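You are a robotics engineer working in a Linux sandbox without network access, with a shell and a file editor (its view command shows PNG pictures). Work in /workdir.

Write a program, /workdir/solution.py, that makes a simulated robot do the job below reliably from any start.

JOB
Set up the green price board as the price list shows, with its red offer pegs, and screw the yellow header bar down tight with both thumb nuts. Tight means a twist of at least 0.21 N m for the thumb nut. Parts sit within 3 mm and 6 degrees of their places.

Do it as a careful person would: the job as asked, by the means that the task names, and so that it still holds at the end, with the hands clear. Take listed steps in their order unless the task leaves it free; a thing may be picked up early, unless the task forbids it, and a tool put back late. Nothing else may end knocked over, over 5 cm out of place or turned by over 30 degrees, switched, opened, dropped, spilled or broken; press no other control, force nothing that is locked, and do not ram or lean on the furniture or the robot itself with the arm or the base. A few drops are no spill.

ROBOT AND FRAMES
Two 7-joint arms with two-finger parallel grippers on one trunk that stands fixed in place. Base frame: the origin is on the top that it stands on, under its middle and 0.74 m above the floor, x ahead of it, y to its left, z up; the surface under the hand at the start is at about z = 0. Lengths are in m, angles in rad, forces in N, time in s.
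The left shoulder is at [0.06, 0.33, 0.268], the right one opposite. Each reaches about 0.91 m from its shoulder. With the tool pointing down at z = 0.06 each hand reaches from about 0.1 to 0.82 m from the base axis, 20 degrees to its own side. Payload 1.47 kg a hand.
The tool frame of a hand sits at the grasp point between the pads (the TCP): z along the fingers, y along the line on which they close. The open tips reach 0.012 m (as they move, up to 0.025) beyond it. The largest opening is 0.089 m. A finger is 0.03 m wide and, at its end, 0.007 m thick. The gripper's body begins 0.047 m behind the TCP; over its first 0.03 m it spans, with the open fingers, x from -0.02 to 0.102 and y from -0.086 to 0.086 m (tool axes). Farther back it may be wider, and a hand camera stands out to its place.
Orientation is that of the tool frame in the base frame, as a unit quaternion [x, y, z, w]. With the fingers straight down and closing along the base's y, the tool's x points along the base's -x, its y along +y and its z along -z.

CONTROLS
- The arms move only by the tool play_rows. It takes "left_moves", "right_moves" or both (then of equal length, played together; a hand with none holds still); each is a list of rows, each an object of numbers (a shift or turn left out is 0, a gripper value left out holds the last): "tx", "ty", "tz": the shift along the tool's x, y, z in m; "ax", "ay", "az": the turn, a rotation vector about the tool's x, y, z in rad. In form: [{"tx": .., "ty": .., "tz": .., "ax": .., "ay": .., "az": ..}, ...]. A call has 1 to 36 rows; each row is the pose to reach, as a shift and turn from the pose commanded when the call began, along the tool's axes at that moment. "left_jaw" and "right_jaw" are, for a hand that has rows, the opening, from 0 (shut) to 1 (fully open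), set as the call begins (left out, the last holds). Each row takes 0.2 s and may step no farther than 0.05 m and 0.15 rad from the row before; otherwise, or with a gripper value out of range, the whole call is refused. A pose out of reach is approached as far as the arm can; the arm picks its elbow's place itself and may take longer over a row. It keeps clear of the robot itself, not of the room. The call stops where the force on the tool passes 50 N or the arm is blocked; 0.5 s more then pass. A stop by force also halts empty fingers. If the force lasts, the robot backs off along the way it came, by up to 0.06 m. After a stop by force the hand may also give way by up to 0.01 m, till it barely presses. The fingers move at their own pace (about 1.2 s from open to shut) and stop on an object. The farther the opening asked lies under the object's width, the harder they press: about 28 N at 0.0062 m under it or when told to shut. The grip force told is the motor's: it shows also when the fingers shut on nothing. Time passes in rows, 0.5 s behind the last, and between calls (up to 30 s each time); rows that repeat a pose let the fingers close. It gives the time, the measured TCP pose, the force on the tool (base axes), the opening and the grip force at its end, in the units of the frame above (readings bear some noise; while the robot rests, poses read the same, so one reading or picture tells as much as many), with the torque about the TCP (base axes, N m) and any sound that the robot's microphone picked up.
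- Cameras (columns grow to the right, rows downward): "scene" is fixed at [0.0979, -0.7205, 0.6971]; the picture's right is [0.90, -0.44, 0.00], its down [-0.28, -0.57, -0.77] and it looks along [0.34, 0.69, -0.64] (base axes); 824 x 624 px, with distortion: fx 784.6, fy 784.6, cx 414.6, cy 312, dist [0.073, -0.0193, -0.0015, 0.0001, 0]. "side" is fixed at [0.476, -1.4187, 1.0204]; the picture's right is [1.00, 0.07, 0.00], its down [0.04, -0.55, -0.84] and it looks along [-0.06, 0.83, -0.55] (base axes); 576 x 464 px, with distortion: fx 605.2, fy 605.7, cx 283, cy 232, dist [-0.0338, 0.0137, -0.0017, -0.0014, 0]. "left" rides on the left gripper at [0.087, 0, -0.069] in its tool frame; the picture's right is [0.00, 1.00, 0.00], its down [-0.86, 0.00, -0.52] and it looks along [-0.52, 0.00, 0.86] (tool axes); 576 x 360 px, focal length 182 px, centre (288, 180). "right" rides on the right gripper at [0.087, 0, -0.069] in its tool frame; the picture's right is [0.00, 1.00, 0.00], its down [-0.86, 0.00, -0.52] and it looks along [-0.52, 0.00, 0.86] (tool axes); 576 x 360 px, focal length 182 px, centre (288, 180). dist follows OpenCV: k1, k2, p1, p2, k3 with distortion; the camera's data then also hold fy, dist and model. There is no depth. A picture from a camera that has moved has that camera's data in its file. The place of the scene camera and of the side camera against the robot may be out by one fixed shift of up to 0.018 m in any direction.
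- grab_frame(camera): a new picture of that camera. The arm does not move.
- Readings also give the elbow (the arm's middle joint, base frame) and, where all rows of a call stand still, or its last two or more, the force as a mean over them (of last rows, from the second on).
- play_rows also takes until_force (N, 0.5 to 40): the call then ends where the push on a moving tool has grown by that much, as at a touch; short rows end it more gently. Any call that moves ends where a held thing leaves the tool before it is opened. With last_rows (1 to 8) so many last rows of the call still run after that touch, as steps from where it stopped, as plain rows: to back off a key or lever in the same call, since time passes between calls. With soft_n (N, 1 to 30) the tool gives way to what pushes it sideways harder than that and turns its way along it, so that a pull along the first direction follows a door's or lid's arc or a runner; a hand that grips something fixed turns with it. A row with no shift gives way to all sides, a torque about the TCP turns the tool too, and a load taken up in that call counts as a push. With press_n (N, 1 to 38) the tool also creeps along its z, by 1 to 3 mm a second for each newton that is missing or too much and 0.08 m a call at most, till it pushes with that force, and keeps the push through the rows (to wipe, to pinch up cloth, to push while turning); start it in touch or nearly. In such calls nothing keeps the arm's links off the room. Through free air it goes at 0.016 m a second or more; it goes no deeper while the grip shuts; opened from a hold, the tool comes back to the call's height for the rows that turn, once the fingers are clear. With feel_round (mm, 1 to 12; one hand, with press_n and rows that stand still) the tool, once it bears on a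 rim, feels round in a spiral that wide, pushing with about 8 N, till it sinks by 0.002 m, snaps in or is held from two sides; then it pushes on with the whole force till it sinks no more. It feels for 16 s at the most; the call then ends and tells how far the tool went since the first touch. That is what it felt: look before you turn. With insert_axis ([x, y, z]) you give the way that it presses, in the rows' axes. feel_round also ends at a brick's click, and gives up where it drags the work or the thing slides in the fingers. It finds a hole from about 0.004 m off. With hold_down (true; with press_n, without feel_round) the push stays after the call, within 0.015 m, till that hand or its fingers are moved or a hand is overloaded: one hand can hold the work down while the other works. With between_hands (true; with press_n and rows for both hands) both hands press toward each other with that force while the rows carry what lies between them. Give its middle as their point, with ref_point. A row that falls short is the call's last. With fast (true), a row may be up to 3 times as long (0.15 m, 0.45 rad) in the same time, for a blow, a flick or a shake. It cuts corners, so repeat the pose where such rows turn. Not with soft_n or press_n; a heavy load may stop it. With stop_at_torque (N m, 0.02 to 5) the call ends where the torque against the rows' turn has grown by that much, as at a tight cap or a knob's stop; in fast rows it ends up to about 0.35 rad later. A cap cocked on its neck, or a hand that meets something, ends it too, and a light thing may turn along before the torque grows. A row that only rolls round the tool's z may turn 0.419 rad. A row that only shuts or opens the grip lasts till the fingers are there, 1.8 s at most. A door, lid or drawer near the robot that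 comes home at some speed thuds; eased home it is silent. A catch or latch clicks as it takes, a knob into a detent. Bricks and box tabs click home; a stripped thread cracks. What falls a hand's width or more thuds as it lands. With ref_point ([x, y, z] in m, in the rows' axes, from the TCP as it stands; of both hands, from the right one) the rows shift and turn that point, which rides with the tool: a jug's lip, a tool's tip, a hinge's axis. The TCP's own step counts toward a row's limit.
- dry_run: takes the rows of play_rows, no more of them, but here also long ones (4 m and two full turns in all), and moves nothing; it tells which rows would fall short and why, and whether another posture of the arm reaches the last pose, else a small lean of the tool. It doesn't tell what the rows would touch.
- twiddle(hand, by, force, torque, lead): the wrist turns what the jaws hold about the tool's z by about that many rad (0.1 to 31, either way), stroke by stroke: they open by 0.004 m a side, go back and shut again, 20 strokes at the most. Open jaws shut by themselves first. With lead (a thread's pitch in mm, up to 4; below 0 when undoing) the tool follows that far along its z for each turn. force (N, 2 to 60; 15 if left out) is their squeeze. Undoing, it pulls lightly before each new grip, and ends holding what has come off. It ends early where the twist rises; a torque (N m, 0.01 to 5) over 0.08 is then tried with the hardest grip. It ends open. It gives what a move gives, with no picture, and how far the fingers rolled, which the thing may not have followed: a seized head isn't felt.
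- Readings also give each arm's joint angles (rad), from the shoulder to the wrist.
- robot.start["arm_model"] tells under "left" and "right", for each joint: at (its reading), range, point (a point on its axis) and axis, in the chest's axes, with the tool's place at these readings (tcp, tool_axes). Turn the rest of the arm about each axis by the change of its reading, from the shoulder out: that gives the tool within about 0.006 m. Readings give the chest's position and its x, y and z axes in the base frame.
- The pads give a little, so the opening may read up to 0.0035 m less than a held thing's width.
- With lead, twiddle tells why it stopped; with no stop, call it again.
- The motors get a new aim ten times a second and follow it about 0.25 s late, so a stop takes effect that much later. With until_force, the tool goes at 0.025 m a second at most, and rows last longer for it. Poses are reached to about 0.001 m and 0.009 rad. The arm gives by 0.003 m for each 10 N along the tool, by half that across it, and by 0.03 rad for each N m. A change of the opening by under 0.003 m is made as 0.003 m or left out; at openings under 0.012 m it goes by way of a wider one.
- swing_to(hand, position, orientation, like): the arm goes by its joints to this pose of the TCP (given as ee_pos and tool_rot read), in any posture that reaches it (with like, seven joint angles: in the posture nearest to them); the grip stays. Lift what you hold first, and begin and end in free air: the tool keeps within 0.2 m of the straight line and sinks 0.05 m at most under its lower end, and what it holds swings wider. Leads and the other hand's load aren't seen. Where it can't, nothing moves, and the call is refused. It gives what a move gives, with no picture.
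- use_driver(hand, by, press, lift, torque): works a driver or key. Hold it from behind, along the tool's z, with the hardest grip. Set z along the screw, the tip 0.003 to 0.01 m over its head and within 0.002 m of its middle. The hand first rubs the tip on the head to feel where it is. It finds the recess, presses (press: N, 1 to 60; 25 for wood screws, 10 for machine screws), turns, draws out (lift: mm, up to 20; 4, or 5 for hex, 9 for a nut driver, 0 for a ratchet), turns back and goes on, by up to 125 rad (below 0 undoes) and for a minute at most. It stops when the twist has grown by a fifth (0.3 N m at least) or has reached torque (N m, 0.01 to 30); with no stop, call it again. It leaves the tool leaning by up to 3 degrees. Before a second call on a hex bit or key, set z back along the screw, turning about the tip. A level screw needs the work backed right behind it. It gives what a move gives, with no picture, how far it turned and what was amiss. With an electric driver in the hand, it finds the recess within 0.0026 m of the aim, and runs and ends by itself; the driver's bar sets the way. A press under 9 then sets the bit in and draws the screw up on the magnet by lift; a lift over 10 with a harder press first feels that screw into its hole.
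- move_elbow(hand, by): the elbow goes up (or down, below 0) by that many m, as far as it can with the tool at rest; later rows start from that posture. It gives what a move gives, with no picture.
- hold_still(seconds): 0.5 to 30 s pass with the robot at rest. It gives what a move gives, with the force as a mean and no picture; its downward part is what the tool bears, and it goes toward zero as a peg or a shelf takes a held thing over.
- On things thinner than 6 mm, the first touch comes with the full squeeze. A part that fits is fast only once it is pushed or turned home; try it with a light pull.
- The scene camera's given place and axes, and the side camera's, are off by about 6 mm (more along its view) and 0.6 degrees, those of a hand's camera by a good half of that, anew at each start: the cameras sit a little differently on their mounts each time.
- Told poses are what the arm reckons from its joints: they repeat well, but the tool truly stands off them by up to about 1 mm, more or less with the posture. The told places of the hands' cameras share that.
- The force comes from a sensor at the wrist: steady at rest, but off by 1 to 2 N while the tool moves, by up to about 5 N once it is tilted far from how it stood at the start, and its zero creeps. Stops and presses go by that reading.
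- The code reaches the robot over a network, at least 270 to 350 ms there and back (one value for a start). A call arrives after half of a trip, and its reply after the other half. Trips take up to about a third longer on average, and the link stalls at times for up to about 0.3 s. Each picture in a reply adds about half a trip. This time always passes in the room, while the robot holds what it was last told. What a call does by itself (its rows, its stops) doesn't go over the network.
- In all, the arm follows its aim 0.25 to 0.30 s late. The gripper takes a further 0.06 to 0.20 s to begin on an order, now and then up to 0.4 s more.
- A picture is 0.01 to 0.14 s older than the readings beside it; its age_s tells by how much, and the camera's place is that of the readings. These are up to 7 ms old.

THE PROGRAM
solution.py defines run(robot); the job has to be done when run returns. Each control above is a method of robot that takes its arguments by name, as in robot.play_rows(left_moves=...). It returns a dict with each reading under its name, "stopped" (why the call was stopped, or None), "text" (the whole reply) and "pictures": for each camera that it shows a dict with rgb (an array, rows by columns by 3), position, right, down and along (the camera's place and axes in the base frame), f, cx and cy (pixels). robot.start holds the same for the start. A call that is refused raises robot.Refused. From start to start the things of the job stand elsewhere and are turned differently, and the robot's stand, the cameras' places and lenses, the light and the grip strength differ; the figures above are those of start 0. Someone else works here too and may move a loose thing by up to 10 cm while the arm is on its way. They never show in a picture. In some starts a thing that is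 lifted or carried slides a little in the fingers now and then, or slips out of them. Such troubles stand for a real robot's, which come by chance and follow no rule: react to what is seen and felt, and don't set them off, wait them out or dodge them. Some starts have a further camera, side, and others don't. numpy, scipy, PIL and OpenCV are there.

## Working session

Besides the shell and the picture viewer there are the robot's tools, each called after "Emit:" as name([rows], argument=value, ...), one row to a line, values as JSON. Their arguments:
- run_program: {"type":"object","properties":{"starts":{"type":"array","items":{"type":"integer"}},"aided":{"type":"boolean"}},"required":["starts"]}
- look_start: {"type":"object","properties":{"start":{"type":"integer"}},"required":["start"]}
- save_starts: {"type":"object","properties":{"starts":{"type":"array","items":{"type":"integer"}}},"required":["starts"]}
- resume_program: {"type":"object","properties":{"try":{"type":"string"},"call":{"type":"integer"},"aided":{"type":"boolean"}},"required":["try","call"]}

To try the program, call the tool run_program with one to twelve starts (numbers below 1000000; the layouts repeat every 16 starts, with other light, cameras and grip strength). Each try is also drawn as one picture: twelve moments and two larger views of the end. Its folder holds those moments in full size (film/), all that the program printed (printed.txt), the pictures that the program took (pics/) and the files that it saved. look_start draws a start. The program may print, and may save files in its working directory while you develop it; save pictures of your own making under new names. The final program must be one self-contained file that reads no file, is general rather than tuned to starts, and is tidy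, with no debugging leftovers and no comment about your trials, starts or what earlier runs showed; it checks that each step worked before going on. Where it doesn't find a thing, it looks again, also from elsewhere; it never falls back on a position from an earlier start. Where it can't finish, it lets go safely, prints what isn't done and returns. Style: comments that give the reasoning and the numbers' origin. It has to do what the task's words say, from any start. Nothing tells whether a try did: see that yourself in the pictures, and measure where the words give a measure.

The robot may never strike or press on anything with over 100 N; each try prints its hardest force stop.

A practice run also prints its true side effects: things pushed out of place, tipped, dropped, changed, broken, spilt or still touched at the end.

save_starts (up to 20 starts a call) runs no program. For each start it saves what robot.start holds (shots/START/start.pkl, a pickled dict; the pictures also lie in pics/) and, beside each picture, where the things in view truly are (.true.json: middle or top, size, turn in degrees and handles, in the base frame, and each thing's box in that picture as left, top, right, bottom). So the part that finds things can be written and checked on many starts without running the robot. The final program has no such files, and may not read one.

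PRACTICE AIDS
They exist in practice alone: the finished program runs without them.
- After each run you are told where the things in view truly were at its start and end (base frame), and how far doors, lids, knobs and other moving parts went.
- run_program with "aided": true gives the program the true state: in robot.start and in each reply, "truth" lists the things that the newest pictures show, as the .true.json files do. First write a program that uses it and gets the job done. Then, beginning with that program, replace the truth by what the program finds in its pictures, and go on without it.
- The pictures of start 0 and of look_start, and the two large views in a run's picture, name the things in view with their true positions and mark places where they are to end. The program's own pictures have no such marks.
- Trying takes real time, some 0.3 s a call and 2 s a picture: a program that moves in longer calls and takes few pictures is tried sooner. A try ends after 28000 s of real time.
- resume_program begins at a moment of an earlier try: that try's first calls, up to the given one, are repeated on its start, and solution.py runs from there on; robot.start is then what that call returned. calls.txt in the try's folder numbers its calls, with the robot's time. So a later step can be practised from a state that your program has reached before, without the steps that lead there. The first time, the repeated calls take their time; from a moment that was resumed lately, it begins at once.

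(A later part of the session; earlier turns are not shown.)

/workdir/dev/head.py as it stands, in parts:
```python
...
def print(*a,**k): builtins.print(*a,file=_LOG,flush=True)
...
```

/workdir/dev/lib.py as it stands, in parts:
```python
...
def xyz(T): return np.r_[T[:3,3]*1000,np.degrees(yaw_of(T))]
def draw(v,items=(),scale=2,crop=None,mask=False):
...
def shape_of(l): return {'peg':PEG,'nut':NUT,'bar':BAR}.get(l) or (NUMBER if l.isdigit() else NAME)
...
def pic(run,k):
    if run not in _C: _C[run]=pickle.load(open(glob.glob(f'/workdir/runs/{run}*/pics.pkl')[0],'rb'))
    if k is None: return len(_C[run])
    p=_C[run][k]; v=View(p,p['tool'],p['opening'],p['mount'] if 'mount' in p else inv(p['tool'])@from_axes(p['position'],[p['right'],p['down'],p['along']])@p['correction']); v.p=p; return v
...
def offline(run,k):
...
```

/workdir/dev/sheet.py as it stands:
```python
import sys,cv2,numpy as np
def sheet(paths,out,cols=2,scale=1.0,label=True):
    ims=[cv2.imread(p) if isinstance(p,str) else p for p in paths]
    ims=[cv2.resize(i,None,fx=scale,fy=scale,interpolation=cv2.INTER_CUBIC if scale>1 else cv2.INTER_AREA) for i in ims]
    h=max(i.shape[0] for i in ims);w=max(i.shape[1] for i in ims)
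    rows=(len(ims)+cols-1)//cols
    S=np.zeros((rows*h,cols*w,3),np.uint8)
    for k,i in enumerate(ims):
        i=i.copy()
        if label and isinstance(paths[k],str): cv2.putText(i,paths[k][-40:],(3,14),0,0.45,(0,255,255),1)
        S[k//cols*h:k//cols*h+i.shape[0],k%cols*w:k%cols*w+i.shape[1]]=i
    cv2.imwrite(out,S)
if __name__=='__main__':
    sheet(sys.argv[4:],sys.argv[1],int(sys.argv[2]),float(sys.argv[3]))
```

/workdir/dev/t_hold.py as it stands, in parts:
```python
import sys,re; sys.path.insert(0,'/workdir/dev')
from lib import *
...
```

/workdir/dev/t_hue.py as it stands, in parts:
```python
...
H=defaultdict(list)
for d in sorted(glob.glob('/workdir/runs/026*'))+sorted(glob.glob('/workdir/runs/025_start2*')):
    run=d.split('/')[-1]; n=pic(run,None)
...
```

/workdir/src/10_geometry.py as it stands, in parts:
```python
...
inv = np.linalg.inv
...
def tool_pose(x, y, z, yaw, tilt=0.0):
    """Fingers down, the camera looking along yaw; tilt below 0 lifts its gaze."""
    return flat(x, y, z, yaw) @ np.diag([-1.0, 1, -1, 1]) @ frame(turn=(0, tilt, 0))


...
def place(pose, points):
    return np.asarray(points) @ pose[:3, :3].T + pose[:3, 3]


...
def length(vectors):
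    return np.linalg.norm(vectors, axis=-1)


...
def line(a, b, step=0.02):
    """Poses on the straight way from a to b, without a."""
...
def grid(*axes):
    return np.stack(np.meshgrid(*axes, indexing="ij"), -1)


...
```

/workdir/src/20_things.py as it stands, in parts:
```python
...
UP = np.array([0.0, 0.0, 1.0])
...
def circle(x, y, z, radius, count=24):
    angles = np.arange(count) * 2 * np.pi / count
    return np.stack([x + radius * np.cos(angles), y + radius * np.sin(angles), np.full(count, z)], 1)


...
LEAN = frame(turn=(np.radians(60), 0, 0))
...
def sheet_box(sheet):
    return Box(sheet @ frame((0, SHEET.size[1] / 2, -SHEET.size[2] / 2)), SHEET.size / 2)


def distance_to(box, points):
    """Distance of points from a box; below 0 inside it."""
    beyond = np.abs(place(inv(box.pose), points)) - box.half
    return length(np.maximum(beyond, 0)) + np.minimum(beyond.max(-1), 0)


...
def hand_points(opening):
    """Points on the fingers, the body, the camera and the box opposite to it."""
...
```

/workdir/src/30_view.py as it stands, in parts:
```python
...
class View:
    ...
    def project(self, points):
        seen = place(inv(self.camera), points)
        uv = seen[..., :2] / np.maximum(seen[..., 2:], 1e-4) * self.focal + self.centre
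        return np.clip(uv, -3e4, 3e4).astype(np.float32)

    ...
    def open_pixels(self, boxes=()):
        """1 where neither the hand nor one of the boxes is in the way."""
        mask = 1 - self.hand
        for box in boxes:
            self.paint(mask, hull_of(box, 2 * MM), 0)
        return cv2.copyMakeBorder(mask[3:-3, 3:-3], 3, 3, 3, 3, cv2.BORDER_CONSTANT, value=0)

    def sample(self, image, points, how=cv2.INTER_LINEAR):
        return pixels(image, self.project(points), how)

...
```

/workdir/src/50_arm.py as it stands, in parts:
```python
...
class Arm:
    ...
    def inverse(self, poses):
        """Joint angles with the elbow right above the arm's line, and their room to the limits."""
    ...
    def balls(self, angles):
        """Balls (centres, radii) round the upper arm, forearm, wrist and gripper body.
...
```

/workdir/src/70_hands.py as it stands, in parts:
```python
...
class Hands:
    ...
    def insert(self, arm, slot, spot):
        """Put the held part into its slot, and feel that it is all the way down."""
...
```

View /workdir/view/a.png

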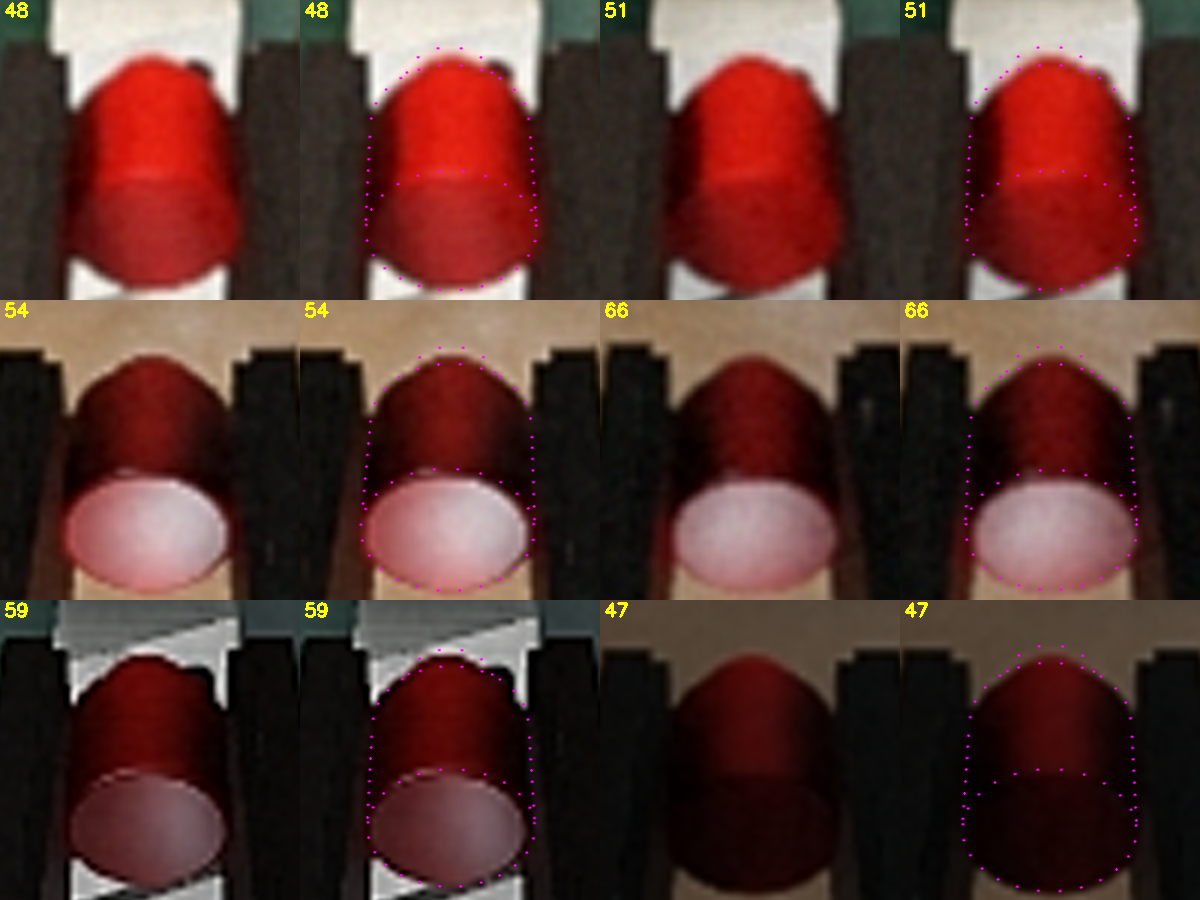

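```bash
cd /workdir; sed -n '/#67/,$p' runs/027_start51/log.txt | grep -v -e '^  check' -e 'dry run' | cut -c1-200 | head -50; cat dev/t_hold.py
cat > dev/z3.py <<'E'
import sys; sys.path.insert(0,"/workdir/dev")
from lib import *
ims=[]
for a in sys.argv[2:]:
    run,k=a.split(':'); v=pic(run,int(k)); p=v.p
    L=[(l,T) for l,T in p['loose']+([(p['held'][0],v.tool@p['held'][1])] if p['held'] else []) if l==sys.argv[1]]
    l,T=min(L,key=lambda e:length(e[1][:3,3]-v.eye))
    sh=shape_of(l); c=place(T,UP*sh.size[2]/2)
    for it in ([],[(sh,T)]):
        im=np.ascontiguousarray(draw(v,it,8,crop=(c,190))); cv2.putText(im,str(k),(4,16),0,.6,(0,255,255),2); ims.append(im)
contact(ims,'/workdir/view/a.png',4)
E
python dev/z3.py peg 027_start51:67 027_start51:68 027_start51:65 027_start51:47
```

```text
#67  close look True [0.0, -0.0, 0.0, 0.0]
  grip 0.0189 [0.2, 0.7, -0.0, -0.1]
  set down [7.2, 0.3, -3.4, -0.1]
  no route left [313.8, 74.2, 169.8, -90.1] [359.0, -3.9, 130.0, -30.0]
  no route left [359.0, -4.1, 129.0, 150.0] [449.0, -3.9, 220.0, 30.0]
hunt peg [404.  74.   0.] 4 0.86 [403.0, 67.0, 24.5, 146.0] [-0.  0. -1.]
plan peg left [403.0, 67.0, 24.5, 146.0] grip [-15.4, -8.9, -6.7, -150.0] 0.87 to [428.0, 14.0, 9.3, -90.0] 27.6 t 1000.6 SHIFT -1.0>0.0
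#72  close look True [-1.3, -0.7, 0.0, -0.0]
  grip 0.0189 [0.0, -0.2, -0.3, -0.2]
  set down [1.3, -0.1, -1.0, 0.0]
plan peg left [428.0, 14.0, 9.3, -90.0] grip [-22.0, 0.0, 28.1, 180.0] -0.50 to [404.0, 74.0, 0.0, -45.0] 5.6 t 1055.5 SHIFT 0.0>1.0
#73  close look True [-0.0, -0.3, -0.6, 0.0]
  grip 0.0189 [0.2, 0.1, 0.2, 0.0]
  set down [7.1, -0.4, -2.5, -0.2]
  no route left [314.3, 73.8, 169.8, -89.9] [359.0, -3.9, 130.0, -30.0]
  no route left [358.7, -3.7, 130.0, 150.0] [449.0, -3.9, 220.0, 30.0]
hunt peg [404.  74.   0.] 4 0.95 [403.4, 72.6, 0.0, -0.0] [-0.  0.  1.]
plan peg right [403.1, 72.5, -0.0, 0.0] grip [0.0, 0.0, 34.6, -120.0] -1.00 to [83.0, -82.0, 11.0, -60.0] 3.3 t 766.6 
#78  close look True [-1.3, -0.0, -0.0, -0.0]
  grip 0.0189 [0.1, -0.6, 0.7, 0.3]
#79  board [-0.4, -2.1, -0.0, 0.4] 0.94 197
  in hand [-0.4  0.3  0. ] -0.0 0.59 | [ 7.5 -0.1  8.2] 0.0 0.75 | [-9.8  0.1  9.6] -12.7 0.78 |
  SLID
TROUBLE Trouble the fingers do not fit at the place of the peg [193.3, -83.2, 104.0, 101.6]
  set down [0.1, 0.2, 2.4, -0.1]
plan peg right [416.0, 2.0, 0.0, -0.0] grip [0.0, 0.0, 39.1, -120.0] -1.00 to [404.0, 62.0, 0.0, -0.0] 1.7 t 1197.7 SHIFT 1.0>1.0
#80  close look True [-5.3, -5.3, -0.0, 0.0]
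  grip 0.0189 [0.5, -0.5, -0.0, 0.1]
  set down [0.3, 0.1, -0.1, 0.2]
plan peg right [404.0, 62.0, 0.0, -0.0] grip [0.0, 0.0, 39.1, -120.0] -1.00 to [416.0, 2.0, 0.0, -0.0] 0.7 t 1233.6 SHIFT 1.0>1.0
#81  close look True [-0.1, 0.1, -0.0, -0.0]
  grip 0.0189 [-0.1, 0.7, 0.5, 0.2]
  set down [0.1, -0.2, -0.1, -0.3]
plan peg right [416.0, 2.0, 0.0, -0.0] grip [0.0, 0.0, 39.1, -120.0] -1.00 to [404.0, 62.0, 0.0, -0.0] 0.7 t 1262.7 SHIFT 1.0>1.0
#82  close look True [-0.4, 0.1, -0.0, -0.0]
  grip 0.0189 [-0.0, 0.2, -0.4, -0.3]
  set down [-0.0, 0.3, 0.3, 0.3]
plan peg right [404.0, 62.0, 0.0, -0.0] grip [0.0, 0.0, 39.1, -120.0] -1.00 to [416.0, 2.0, 0.0, -0.0] 0.7 t 1291.4 SHIFT 1.0>1.0
#83  close look True [-0.2, -0.0, 0.0, 0.0]
  grip 0.0189 [0.2, 0.2, -0.3, 0.2]
  set down [0.1, 0.0, -0.1, -0.0]
plan peg right [416.0, 2.0, 0.0, -0.0] grip [0.0, 0.0, 39.1, -120.0] -1.00 to [404.0, 62.0, 0.0, -0.0] 0.7 t 1319.7 SHIFT 1.0>1.0
#84  close look True [-0.3, 0.3, -0.0, -0.0]
  grip 0.0189 [-0.5, 0.2, 0.3, -0.0]
  set down [0.3, 0.1, -0.0, -0.0]
plan peg right [404.0, 62.0, 0.0, -0.0] grip [0.0, 0.0, 39.1, -120.0] -1.00 to [416.0, 2.0, 0.0, -0.0] 0.7 t 1348.0 SHIFT 1.0>1.0
#85  close look True [-0.5, 0.2, -0.0, -0.0]
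  grip 0.0189 [-0.6, 0.1, 0.3, -0.0]
  set down [0.4, -0.7, -0.1, -0.0]
plan peg right [416.0, 2.0, 0.0, -0.0] grip [0.0, 0.0, 39.1, -120.0] -1.00 to [404.0, 62.0, 0.0, -0.0] 0.7 t 1376.1 SHIFT 1.0>1.0
import sys,re; sys.path.insert(0,'/workdir/dev')
from lib import *
for d in sorted(glob.glob('/workdir/runs/02[3-6]*')):
  run=d.split('/')[-1]
  try: n=pic(run,None)
  except Exception: continue
  L=open(d+'/log.txt').read()
  for k in range(n):
    v=pic(run,k); p=v.p
    if not p['held'] or p['held'][0] not in sys.argv[1:]: continue
    m=re.search(r'#%d  board.*\n  in hand.*\n(?:  SLID\n)?  press (\[.*?\])'%k,L)
    if not m: continue
    sh=shape_of(p['held'][0]); H=p['held'][1]; before=v.tool@H
    B=fit([v],[v.open_pixels([v.p and Box(before@frame(sh.middle),sh.size/2)]+[Thing(l,shape_of(l),p['board']@T).box() for l,T in p['mounted']])],BOARD,p['board'],ON_TABLE,(3,2,1.2))
    masks=[v.open_pixels()]; v.paint(masks[0],hull_of(Thing(None,sh,before).box(),10*MM)); about=v.tool@inv(TIPS); A=v.tool[:3,:3]
    out=[]
    for x,z,sw in box_corners((-0.005, 0, 0.005), (0, 0.005, 0.01), (-0.15, 0, 0.15)):
        f=fit([v],masks,sh,about@frame((x,0,z),(0,sw,0))@inv(about)@before,(0.01,0.001,0.01,0.003,0.2,0.01),(4,3,2,1.2),axes=A)
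        f.pose[:3,3]+=0.013*(v.eye-f.pose[:3,3])
        h=inv(v.tool)@f.pose; out.append((f.support,(h-H)[:3,3]*1000,np.degrees(turn_of(h@inv(H))),f.count))
    g=fit([v],masks,sh,before,ON_TABLE if sh in LETTERING else ROUND_ON_TABLE,(3,2,1.2))
    out.sort(key=lambda o:-o[0]); print(run,k,p['held'][0],'flat %.2f'%g.support,((inv(v.tool)@g.pose-H)[:3,3]*1000).round(1),' | '.join('%.2f %s %s %d'%(s,a.round(1),b.round(1),c) for s,a,b,c in out[:1]),'press',m.group(1), 'SLID' in m.group(0))Traceback (most recent call last):
  File "/workdir/dev/z3.py", line 7, in <module>
    l,T=min(L,key=lambda e:length(e[1][:3,3]-v.eye))
        ~~~^^^^^^^^^^^^^^^^^^^^^^^^^^^^^^^^^^^^^^^^^
ValueError: min() iterable argument is empty
```

View /workdir/view/a.png

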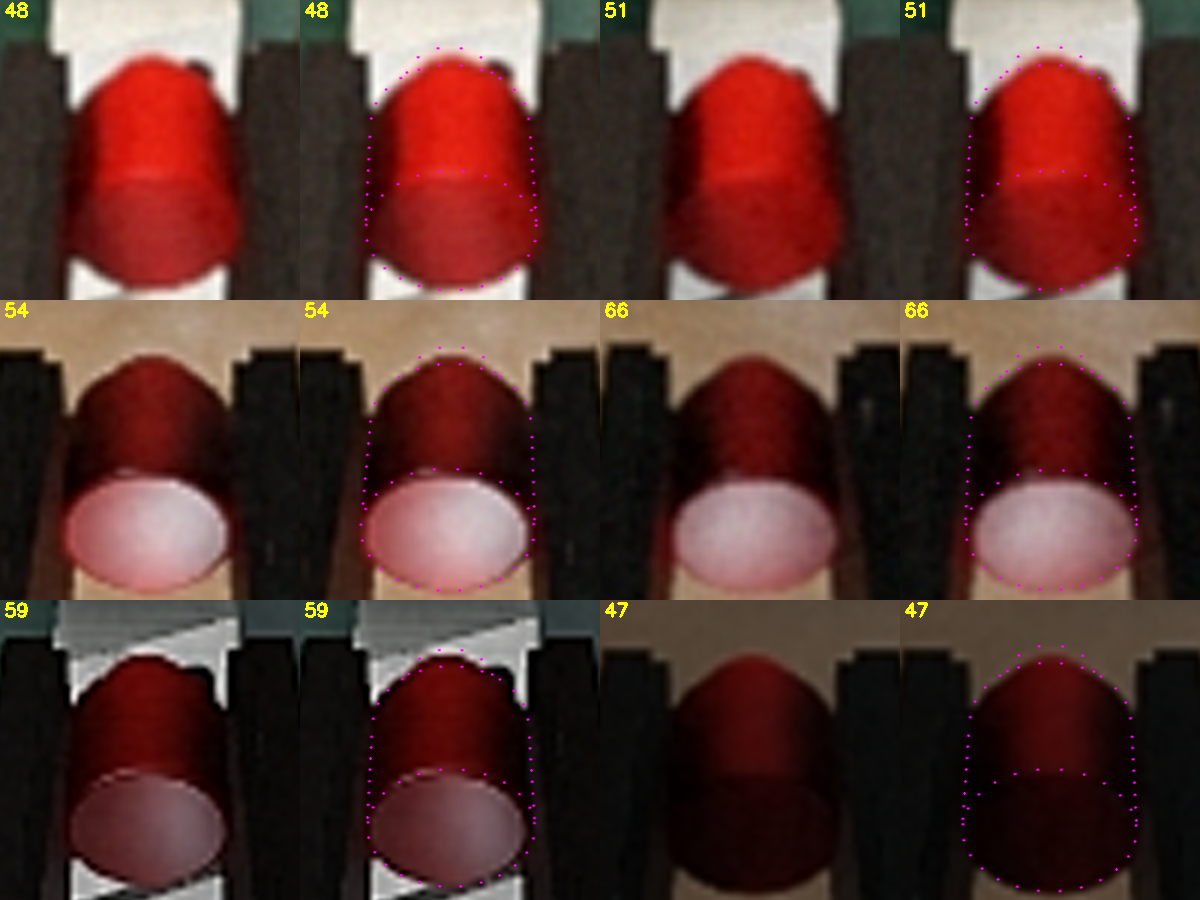

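```bash
cd /workdir; python dev/z3.py peg 027_start51:67 027_start51:73 027_start51:72 027_start51:47 027_start51:65 027_start51:81
```

```text
(no output)
```

View /workdir/view/a.png

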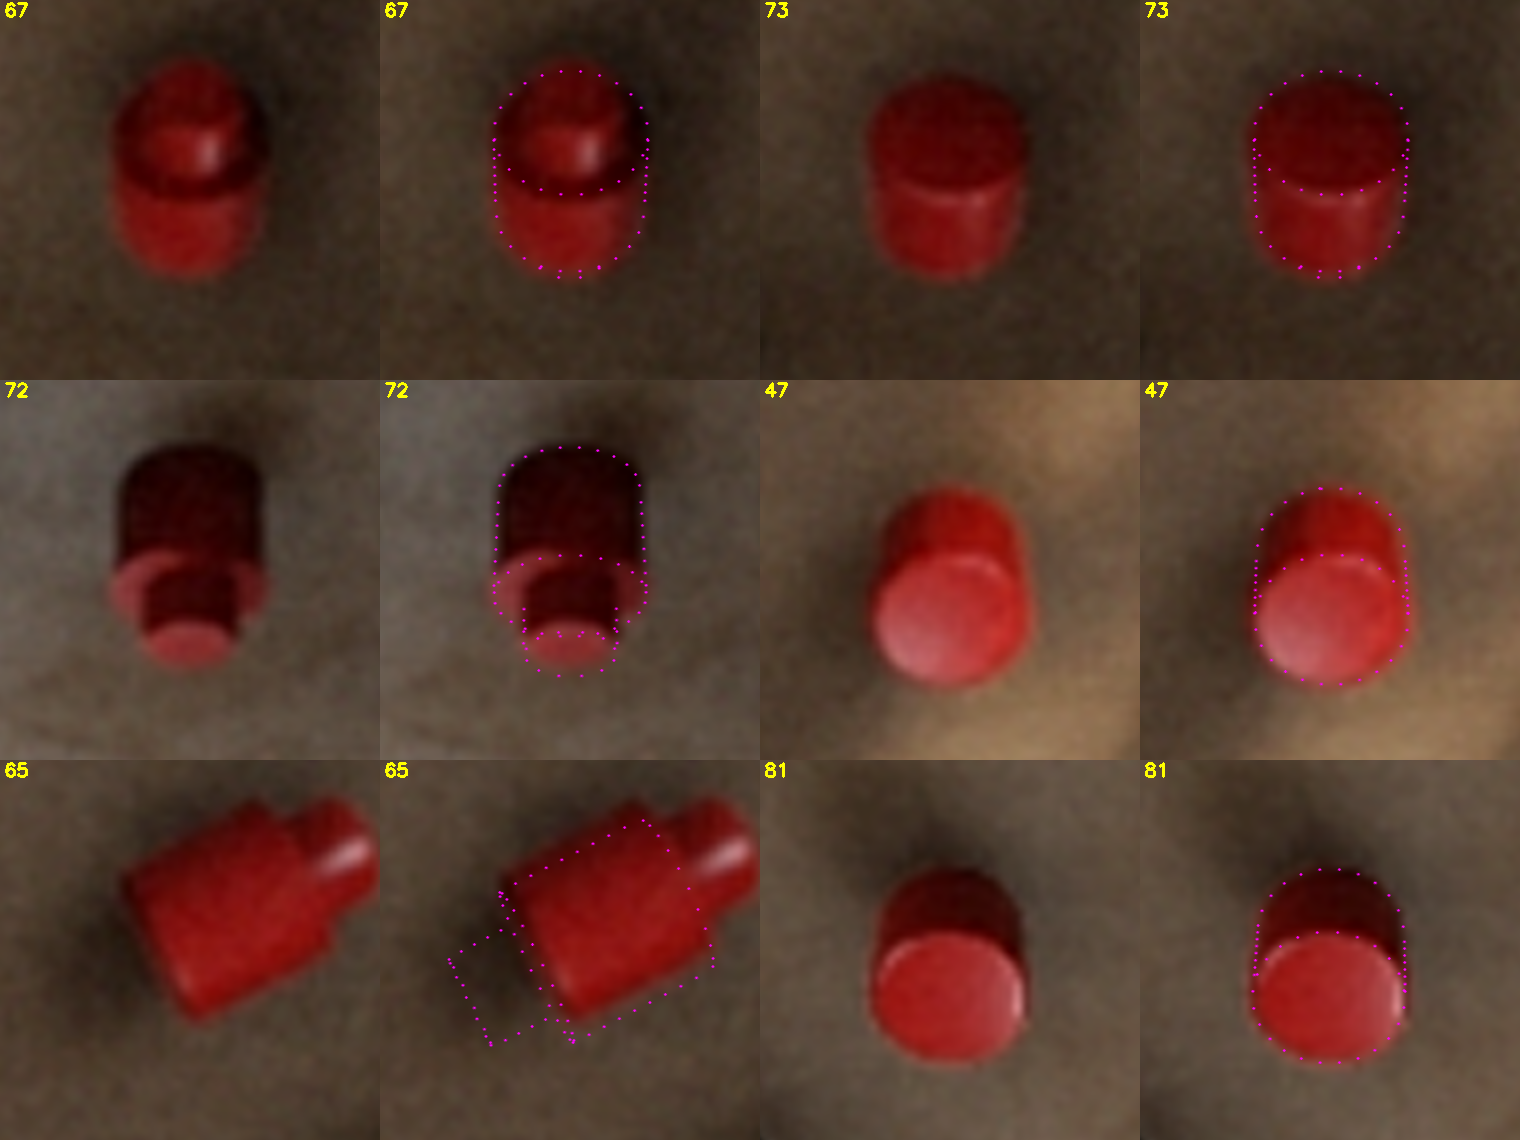

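```bash
cd /workdir; grep -B3 'not where it was' runs/027_start48/log.txt runs/027_start53/log.txt | cut -c1-200; cat > dev/t_tent.py <<'E'
import sys; sys.path.insert(0,"/workdir/dev")
from lib import *
ims=[]
for a in sys.argv[1:]:
    run,k=a.split(':'); v=pic(run,int(k)); S=v.p['sheet']; foot=S@inv(LEAN)
    im=np.ascontiguousarray(draw(v,[],1.5))
    for x in (-.21,.21):
        for a,b,c in [((0,0),(.151,.2615),(0,255,0)),((0,0),(.35,0),(255,255,0))]:
            P=place(foot,[(x,a[0]+t*(b[0]-a[0]),a[1]+t*(b[1]-a[1])) for t in np.linspace(0,1,36)])
            P2=place(inv(v.camera),P)
            for i,u in enumerate((v.project(P)+.5)*1.5):
                if P2[i,2]>0.02: cv2.circle(im,tuple(u.astype(int)),3 if i%5==0 else 1,c,-1)
    cv2.putText(im,str(k),(4,16),0,.6,(0,255,255),2); ims.append(im)
contact(ims,'/workdir/view/a.png',2)
E
python dev/t_tent.py 027_start50:61 027_start50:62 027_start50:64 027_start48:63 027_start48:65 027_start48:80
```

```text
runs/027_start48/log.txt-#79  close look True [0.5, 0.4, 0.0, -0.0]
runs/027_start48/log.txt-  grip 0.0273 [0.1, 0.4, -0.0, -0.0]
runs/027_start48/log.txt-#80  board [0.7, 0.0, 0.0, 0.0] 1.00 13
runs/027_start48/log.txt:TROUBLE BoardTrouble the board is not where it was [290.4, -41.8, 99.8, -126.9]
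--
runs/027_start53/log.txt-#68  close look True [-1.1, 0.6, -0.0, -0.0]
runs/027_start53/log.txt-  grip 0.0272 [-0.1, -0.3, 0.2, -0.0]
runs/027_start53/log.txt-#69  board [0.8, 0.0, 0.0, -0.4] 0.57 42
runs/027_start53/log.txt:TROUBLE BoardTrouble the board is not where it was [482.2, 85.3, 99.9, 0.6]
```

View /workdir/view/a.png

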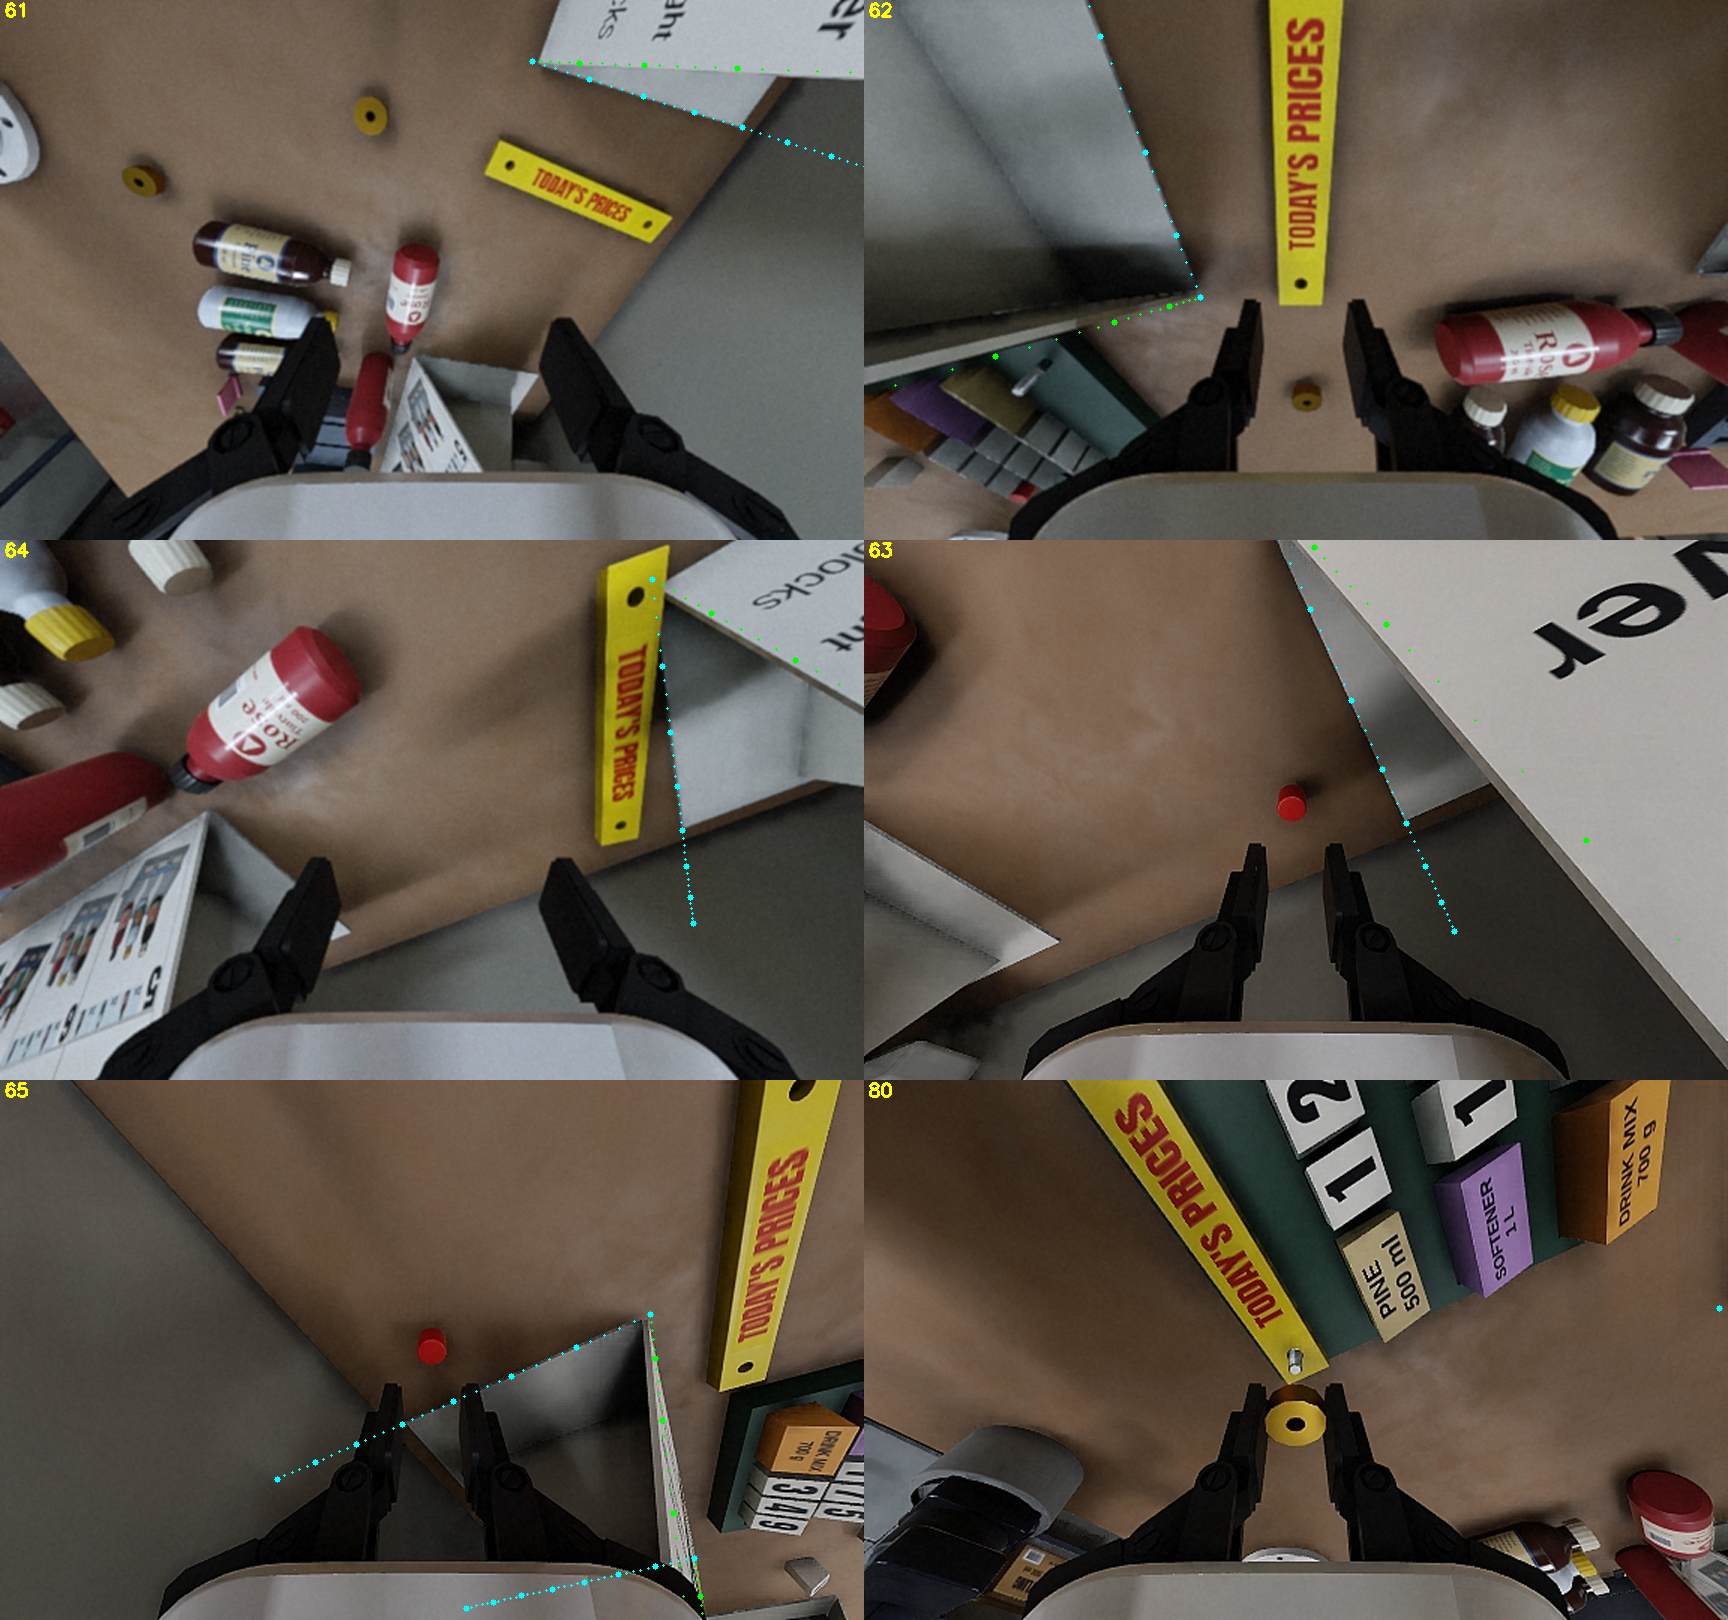

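```bash
cd /workdir; grep -n -i -B2 -A1 'passed its limit\|blocked' runs/027_start48/calls.txt runs/027_start50/calls.txt | cut -c1-400 | head -30; head -c 600 runs/027_start48/calls.txt; cat > dev/t_hit.py <<'E'
import sys; sys.path.insert(0,"/workdir/dev")
from lib import *
def rep(run,k,poses):
    J=offline(run,k); R=J.room; S=R.sheet; a=J.arms[1]
    print(run,xyz(S))
    for tag,P,op in poses:
        h=hand_points(op); d=distance_to(sheet_box(S),place(P,h)); q=a.inverse(P[None])[0]; b,r=a.balls(q); db=distance_to(sheet_box(S),b[0])-r
        E=place(S,[(.21,y,0) for y in np.linspace(0,.302,31)]); e=place(inv(P),E)*1000
        print(tag,xyz(P),'hand %.1f'%(d.min()*1000),h[d.argmin()]*1000,'ball %.1f'%(db.min()*1000),db.argmin(),'edge in tool',e[15].round(),e[20].round(),e[25].round(),e[30].round(), 'q7 %.1f'%q[0,6])
T=lambda x,y,z,w,t=0:tool_pose(x/1e3,y/1e3,z/1e3,np.radians(w),t)
rep('027_start48',65,[('HIT',T(654.3,-278.3,110.9,145),.027),('HIT',T(641,-294.4,118,170),.027),('HIT',T(650.7,-254.6,101.5,-149.9),.027)]+[('ok',pic('027_start48',k).tool,.027) for k in (63,64,65)])
rep('027_start50',64,[('HIT',T(633,-279.2,108.1,156.1,.26),.038),('HIT',T(629.8,-280.8,117,156.9,.26),.038),('BLK',T(635.9,-245.2,99.9,-17.6,-.26),.038),('ok',pic('027_start50',62).tool,.038)])
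E
python dev/t_hit.py
```

```text
1 2.1 s play_rows
2 3.8 s move_elbow
3 4.2 s dry_run
4 8.6 s play_rows
5 13.1 s play_rows
6 14.3 s move_elbow
7 15.5 s play_rows
8 17.8 s play_rows
9 18.2 s dry_run
10 22.7 s play_rows
11 27.2 s play_rows
12 27.6 s dry_run
13 30.4 s play_rows
14 32.0 s move_elbow
15 33.3 s play_rows
16 33.6 s grab_frame
17 34.4 s dry_run
18 37.5 s play_rows
19 37.9 s grab_frame
20 38.5 s dry_run
21 41.8 s play_rows
22 45.0 s play_rows
23 45.4 s grab_frame
24 46.0 s dry_run
25 49.9 s play_rows
26 53.7 s play_rows
27 54.1 s dry_run
28 57.0 s play_rows
29 58.3 s move_elbow
30 59.6 s play_rows
31 59.9 s grab_frame027_start48 [527.29  16.41   1.45 -89.09]
HIT [ 654.3 -278.3  110.9  145. ] hand 24.6 [ -34.  -52. -110.] ball 36.7 14 edge in tool [-90. -42. -22.] [-69. -57. -66.] [ -49.  -72. -109.] [ -29.  -86. -153.] q7 0.7
HIT [ 641.  -294.4  118.   170. ] hand 38.7 [ -8.   -63.5  -70.08] ball 54.1 14 edge in tool [-53. -94. -15.] [-29. -99. -58.] [  -4. -104. -102.] [  21. -108. -146.] q7 0.2
HIT [ 650.7 -254.6  101.5 -149.9] hand 0.9 [  34.  -52. -110.] ball 13.0 14 edge in tool [ -8. -77. -31.] [ 14. -64. -75.] [  35.  -52. -119.] [  57.  -40. -162.] q7 -0.4
ok [ 667.8  -251.9    99.8   -30.02] hand 8.9 [  34.   52. -110.] ball 11.2 13 edge in tool [ 84.  20. -33.] [ 63.  33. -76.] [  41.   46. -120.] [  20.   59. -164.] q7 -2.5
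ok [ 665.5 -254.    99.3  119.9] hand 9.1 [ -60.  -17. -130.] ball 12.8 13 edge in tool [-84.  22. -34.] [-71.  -0. -77.] [ -59.  -22. -121.] [ -47.  -44. -164.] q7 1.2
ok [ 665.6  -253.5    98.8    59.75] hand 11.2 [ -34.   52. -110.] ball 12.7 13 edge in tool [-22.  83. -34.] [-35.  62. -77.] [ -48.   41. -121.] [ -61.   19. -165.] q7 2.2
027_start50 [529.75  20.03   1.5  -89.63]
HIT [ 633.  -279.2  108.1  156.1] hand 16.8 [ -8.   -69.   -70.82] ball 37.1 14 edge in tool [-54. -70. -41.] [-21. -81. -77.] [  13.  -91. -113.] [  46. -101. -150.] q7 0.7
HIT [ 629.8 -280.8  117.   156.9] hand 17.9 [ -8.   -69.   -70.82] ball 42.2 14 edge in tool [-53. -74. -31.] [-20. -84. -68.] [  14.  -94. -104.] [  47. -104. -140.] q7 0.7
BLK [ 635.9 -245.2   99.9  -17.6] hand 3.7 [  8.    69.   -70.82] ball 7.2 14 edge in tool [ 37.  44. -45.] [  2.  51. -81.] [ -32.   59. -117.] [ -66.   67. -153.] q7 -2.5
ok [ 552.9  -268.2    91.6   172.32] hand 28.1 [  8.   -69.   -33.82] ball 61.6 14 edge in tool [ 40. -85. -42.] [ 66. -89. -85.] [  91.  -92. -129.] [ 116.  -96. -172.] q7 0.3
```

```bash
cd /workdir; ls runs/027_start50/film runs/027_start50/pics | head -40; ls runs
```

```text
runs/027_start50/film:
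00_0s.png
01_37s.png
02_75s.png
03_133s.png
04_230s.png
05_325s.png
06_451s.png
07_635s.png
08_826s.png
09_1023s.png
10_1201s.png
11_1400s.png

runs/027_start50/pics:
000_left.json
000_left.png
000_right.json
000_right.png
000_scene.json
000_scene.png
000_side.json
000_side.png
021_left.json
021_left.png
027_left.json
027_left.png
032_left.json
032_left.png
045_right.json
045_right.png
049_right.json
049_right.png
054_right.json
054_right.png
058_right.json
058_right.png
064_right.json
064_right.png
067_right.json
002_start8
003_start8
004_start11
005_start8
006_start24
006_start8
007_start8
008_start8
009_start8
010_start8
011_start8
012_start8
013_start8
014_start8
015_start8
016_start8
017_start0
017_start1
017_start10
017_start3
018_start8
019_start8
020_start8
021_start8
022_start8
023_start5
023_start8
024_start21
024_start40
025_start16
025_start18
025_start21
025_start23
026_start17
026_start18
026_start19
026_start20
026_start22
026_start25
026_start26
026_start27
027_start48
027_start49
027_start50
027_start51
027_start52
027_start53
027_start54
027_start55
```

```bash
cd /workdir; python - <<'E'
import cv2,glob,numpy as np,sys
sys.path.insert(0,'dev')
from sheet import sheet
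fs=sorted(glob.glob('runs/027_start50/film/*'))[-3:]+sorted(glob.glob('runs/027_start48/film/*'))[7:10]
ims=[cv2.imread(f) for f in fs]; print(fs,[i.shape for i in ims]); sheet(ims,'view/a.png',2)
E
```

```text
['runs/027_start50/film/09_1023s.png', 'runs/027_start50/film/10_1201s.png', 'runs/027_start50/film/11_1400s.png', 'runs/027_start48/film/07_856s.png', 'runs/027_start48/film/08_1000s.png', 'runs/027_start48/film/09_1231s.png'] [(400, 640, 3), (400, 640, 3), (400, 640, 3), (400, 640, 3), (400, 640, 3), (400, 640, 3)]
```

View /workdir/view/a.png

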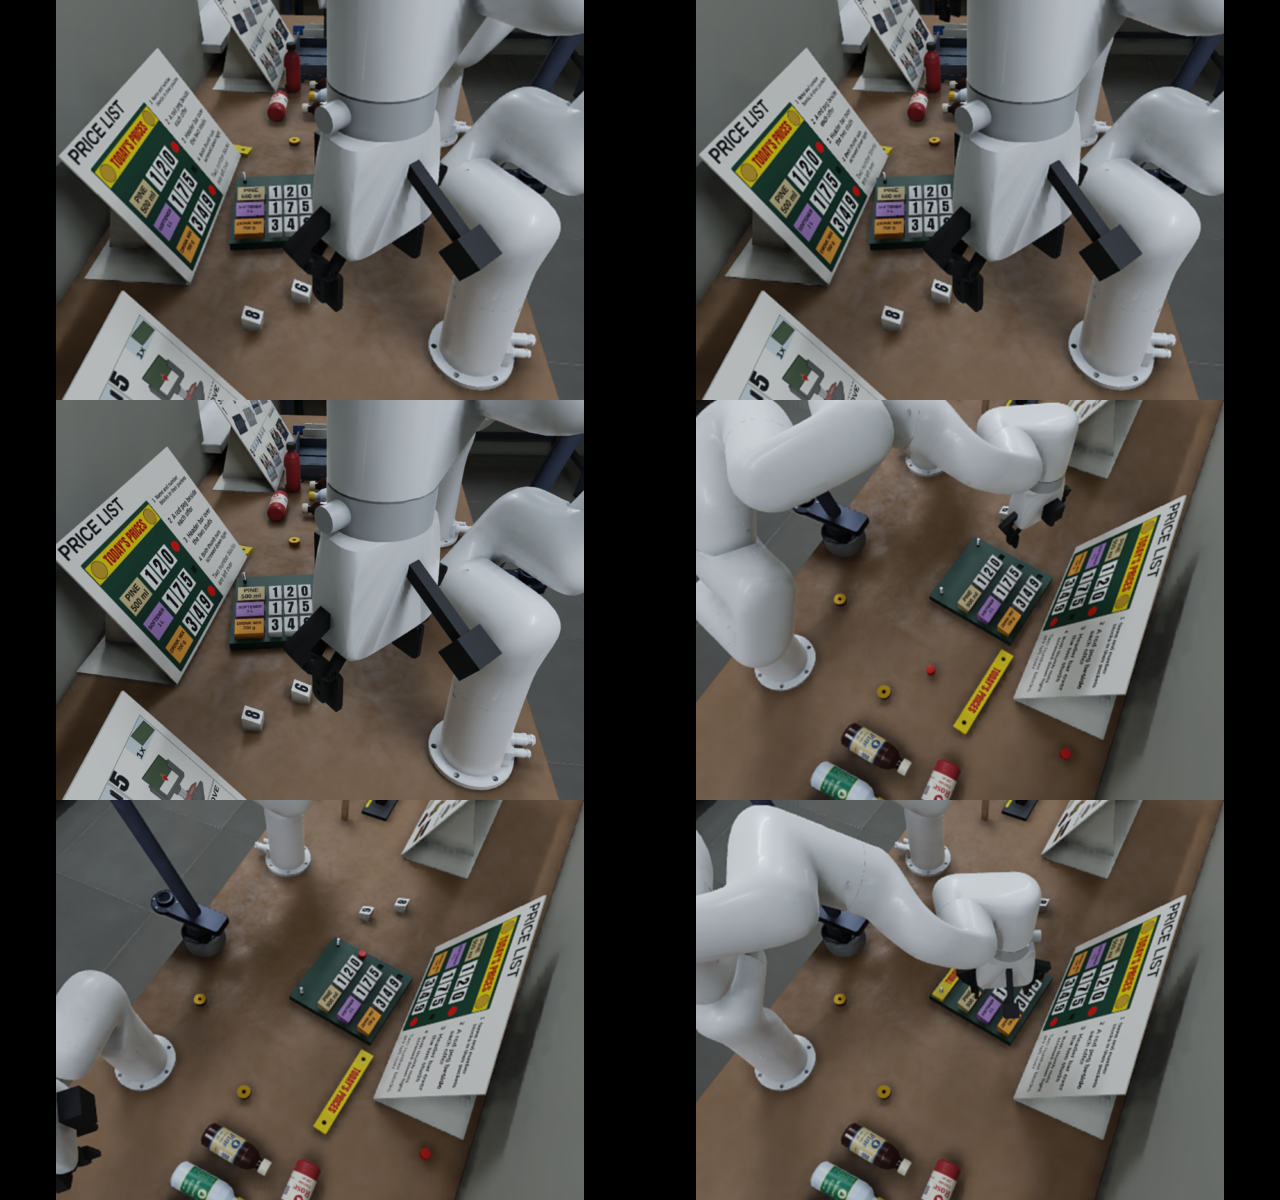

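```bash
cd /workdir; grep -h '^list' runs/02[5-7]*/log.txt | cut -c1-60; for r in runs/02[5-7]*; do echo -n "$r "; done; echo; cat > dev/t_wall.py <<'E'
import sys; sys.path.insert(0,"/workdir/dev")
from lib import *
ims=[]
for d in sorted(glob.glob('/workdir/runs/027*'))+sorted(glob.glob('/workdir/runs/026*'))[5:]+['024_start40']:
    run=d.split('/')[-1]
    n=pic(run,None); S=pic(run,min(n-1,20)).p['sheet']
    G=grid(np.arange(0.95,0.0,-0.004),np.arange(0.7,-0.7,-0.004),[0.0])[:,:,0]
    acc=[]
    for k in range(6):
        v=pic(run,k); m=v.sample(v.open_pixels([sheet_box(S)]),G,0)>0; c=v.sample(v.rgb,G); c[~m]=np.nan; acc.append(c)
    im=np.nan_to_num(np.nanmedian(acc,0))[...,::-1].clip(0,255).astype(np.uint8).copy()
    foot=S@inv(LEAN)
    for p in place(foot,[(x,y,0) for x in np.linspace(-.6,.6,40) for y in (0,.2)]): cv2.circle(im,(int((0.7-p[1])/.004),int((.95-p[0])/.004)),1,(0,255,0),-1)
    cv2.line(im,(0,50),(20,50),(0,0,255)); cv2.line(im,(330,50),(350,50),(0,0,255))
    cv2.putText(im,run+' %.0f %.1f'%(S[0,3]*1000,xyz(S)[3]),(4,230),0,.5,(0,255,255),1); ims.append(im)
contact(ims,'/workdir/view/a.png',4)
E
python dev/t_wall.py 2>&1 | grep -v -i -e warn -e nanmedian
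```

```text
list ['pine', '1', '2', '0', 'peg', 'softener', '1', '7', '5
list None [526.1, 19.4, -4.1, -90.0] ['0', '1', '1', '2', '3
list ['pine', '1', '2', '0', 'peg', 'softener', '1', '7', '5
list ['pine', '1', '2', '0', 'peg', 'softener', '1', '7', '5
list ['pine', '1', '2', '0', 'peg', 'softener', '1', '7', '5
list ['pine', '1', '2', '0', 'peg', 'softener', '1', '7', '5
list ['pine', '1', '2', '0', 'peg', 'softener', '1', '7', '5
list ['pine', '1', '2', '0', 'peg', 'softener', '1', '7', '5
list ['pine', '1', '2', '0', 'peg', 'softener', '1', '7', '5
list ['pine', '1', '2', '0', 'peg', 'softener', '1', '7', '5
list ['pine', '1', '2', '0', 'peg', 'softener', '1', '7', '5
list ['pine', '1', '2', '0', 'peg', 'softener', '1', '7', '5
list p120ps175d349p [527.3, 16.4, 1.5, -89.1] ['0', '1', '1'
list p120ps175d349p [526.2, 205.3, 1.0, -88.6] ['0', '1', '1
list p120ps175d349p [529.7, 20.0, 1.5, -89.6] ['0', '1', '1'
list p120ps175d349p [526.7, -29.5, 1.5, -89.8] ['0', '1', '1
list p120ps175d349p [479.1, 20.1, 1.2, -89.9] ['0', '1', '1'
list p120ps175d349p [520.9, -2.7, 1.1, -90.1] ['0', '1', '1'
list p120ps175d349p [528.4, 20.5, 2.0, -89.8] ['0', '1', '1'
list p120ps175d349p [528.4, -79.6, 1.7, -90.0] ['0', '1', '1
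runs/025_start16 runs/025_start18 runs/025_start21 runs/025_start23 runs/026_start17 runs/026_start18 runs/026_start19 runs/026_start20 runs/026_start22 runs/026_start25 runs/026_start26 runs/026_start27 runs/027_start48 runs/027_start49 runs/027_start50 runs/027_start51 runs/027_start52 runs/027_start53 runs/027_start54 runs/027_start55 
```

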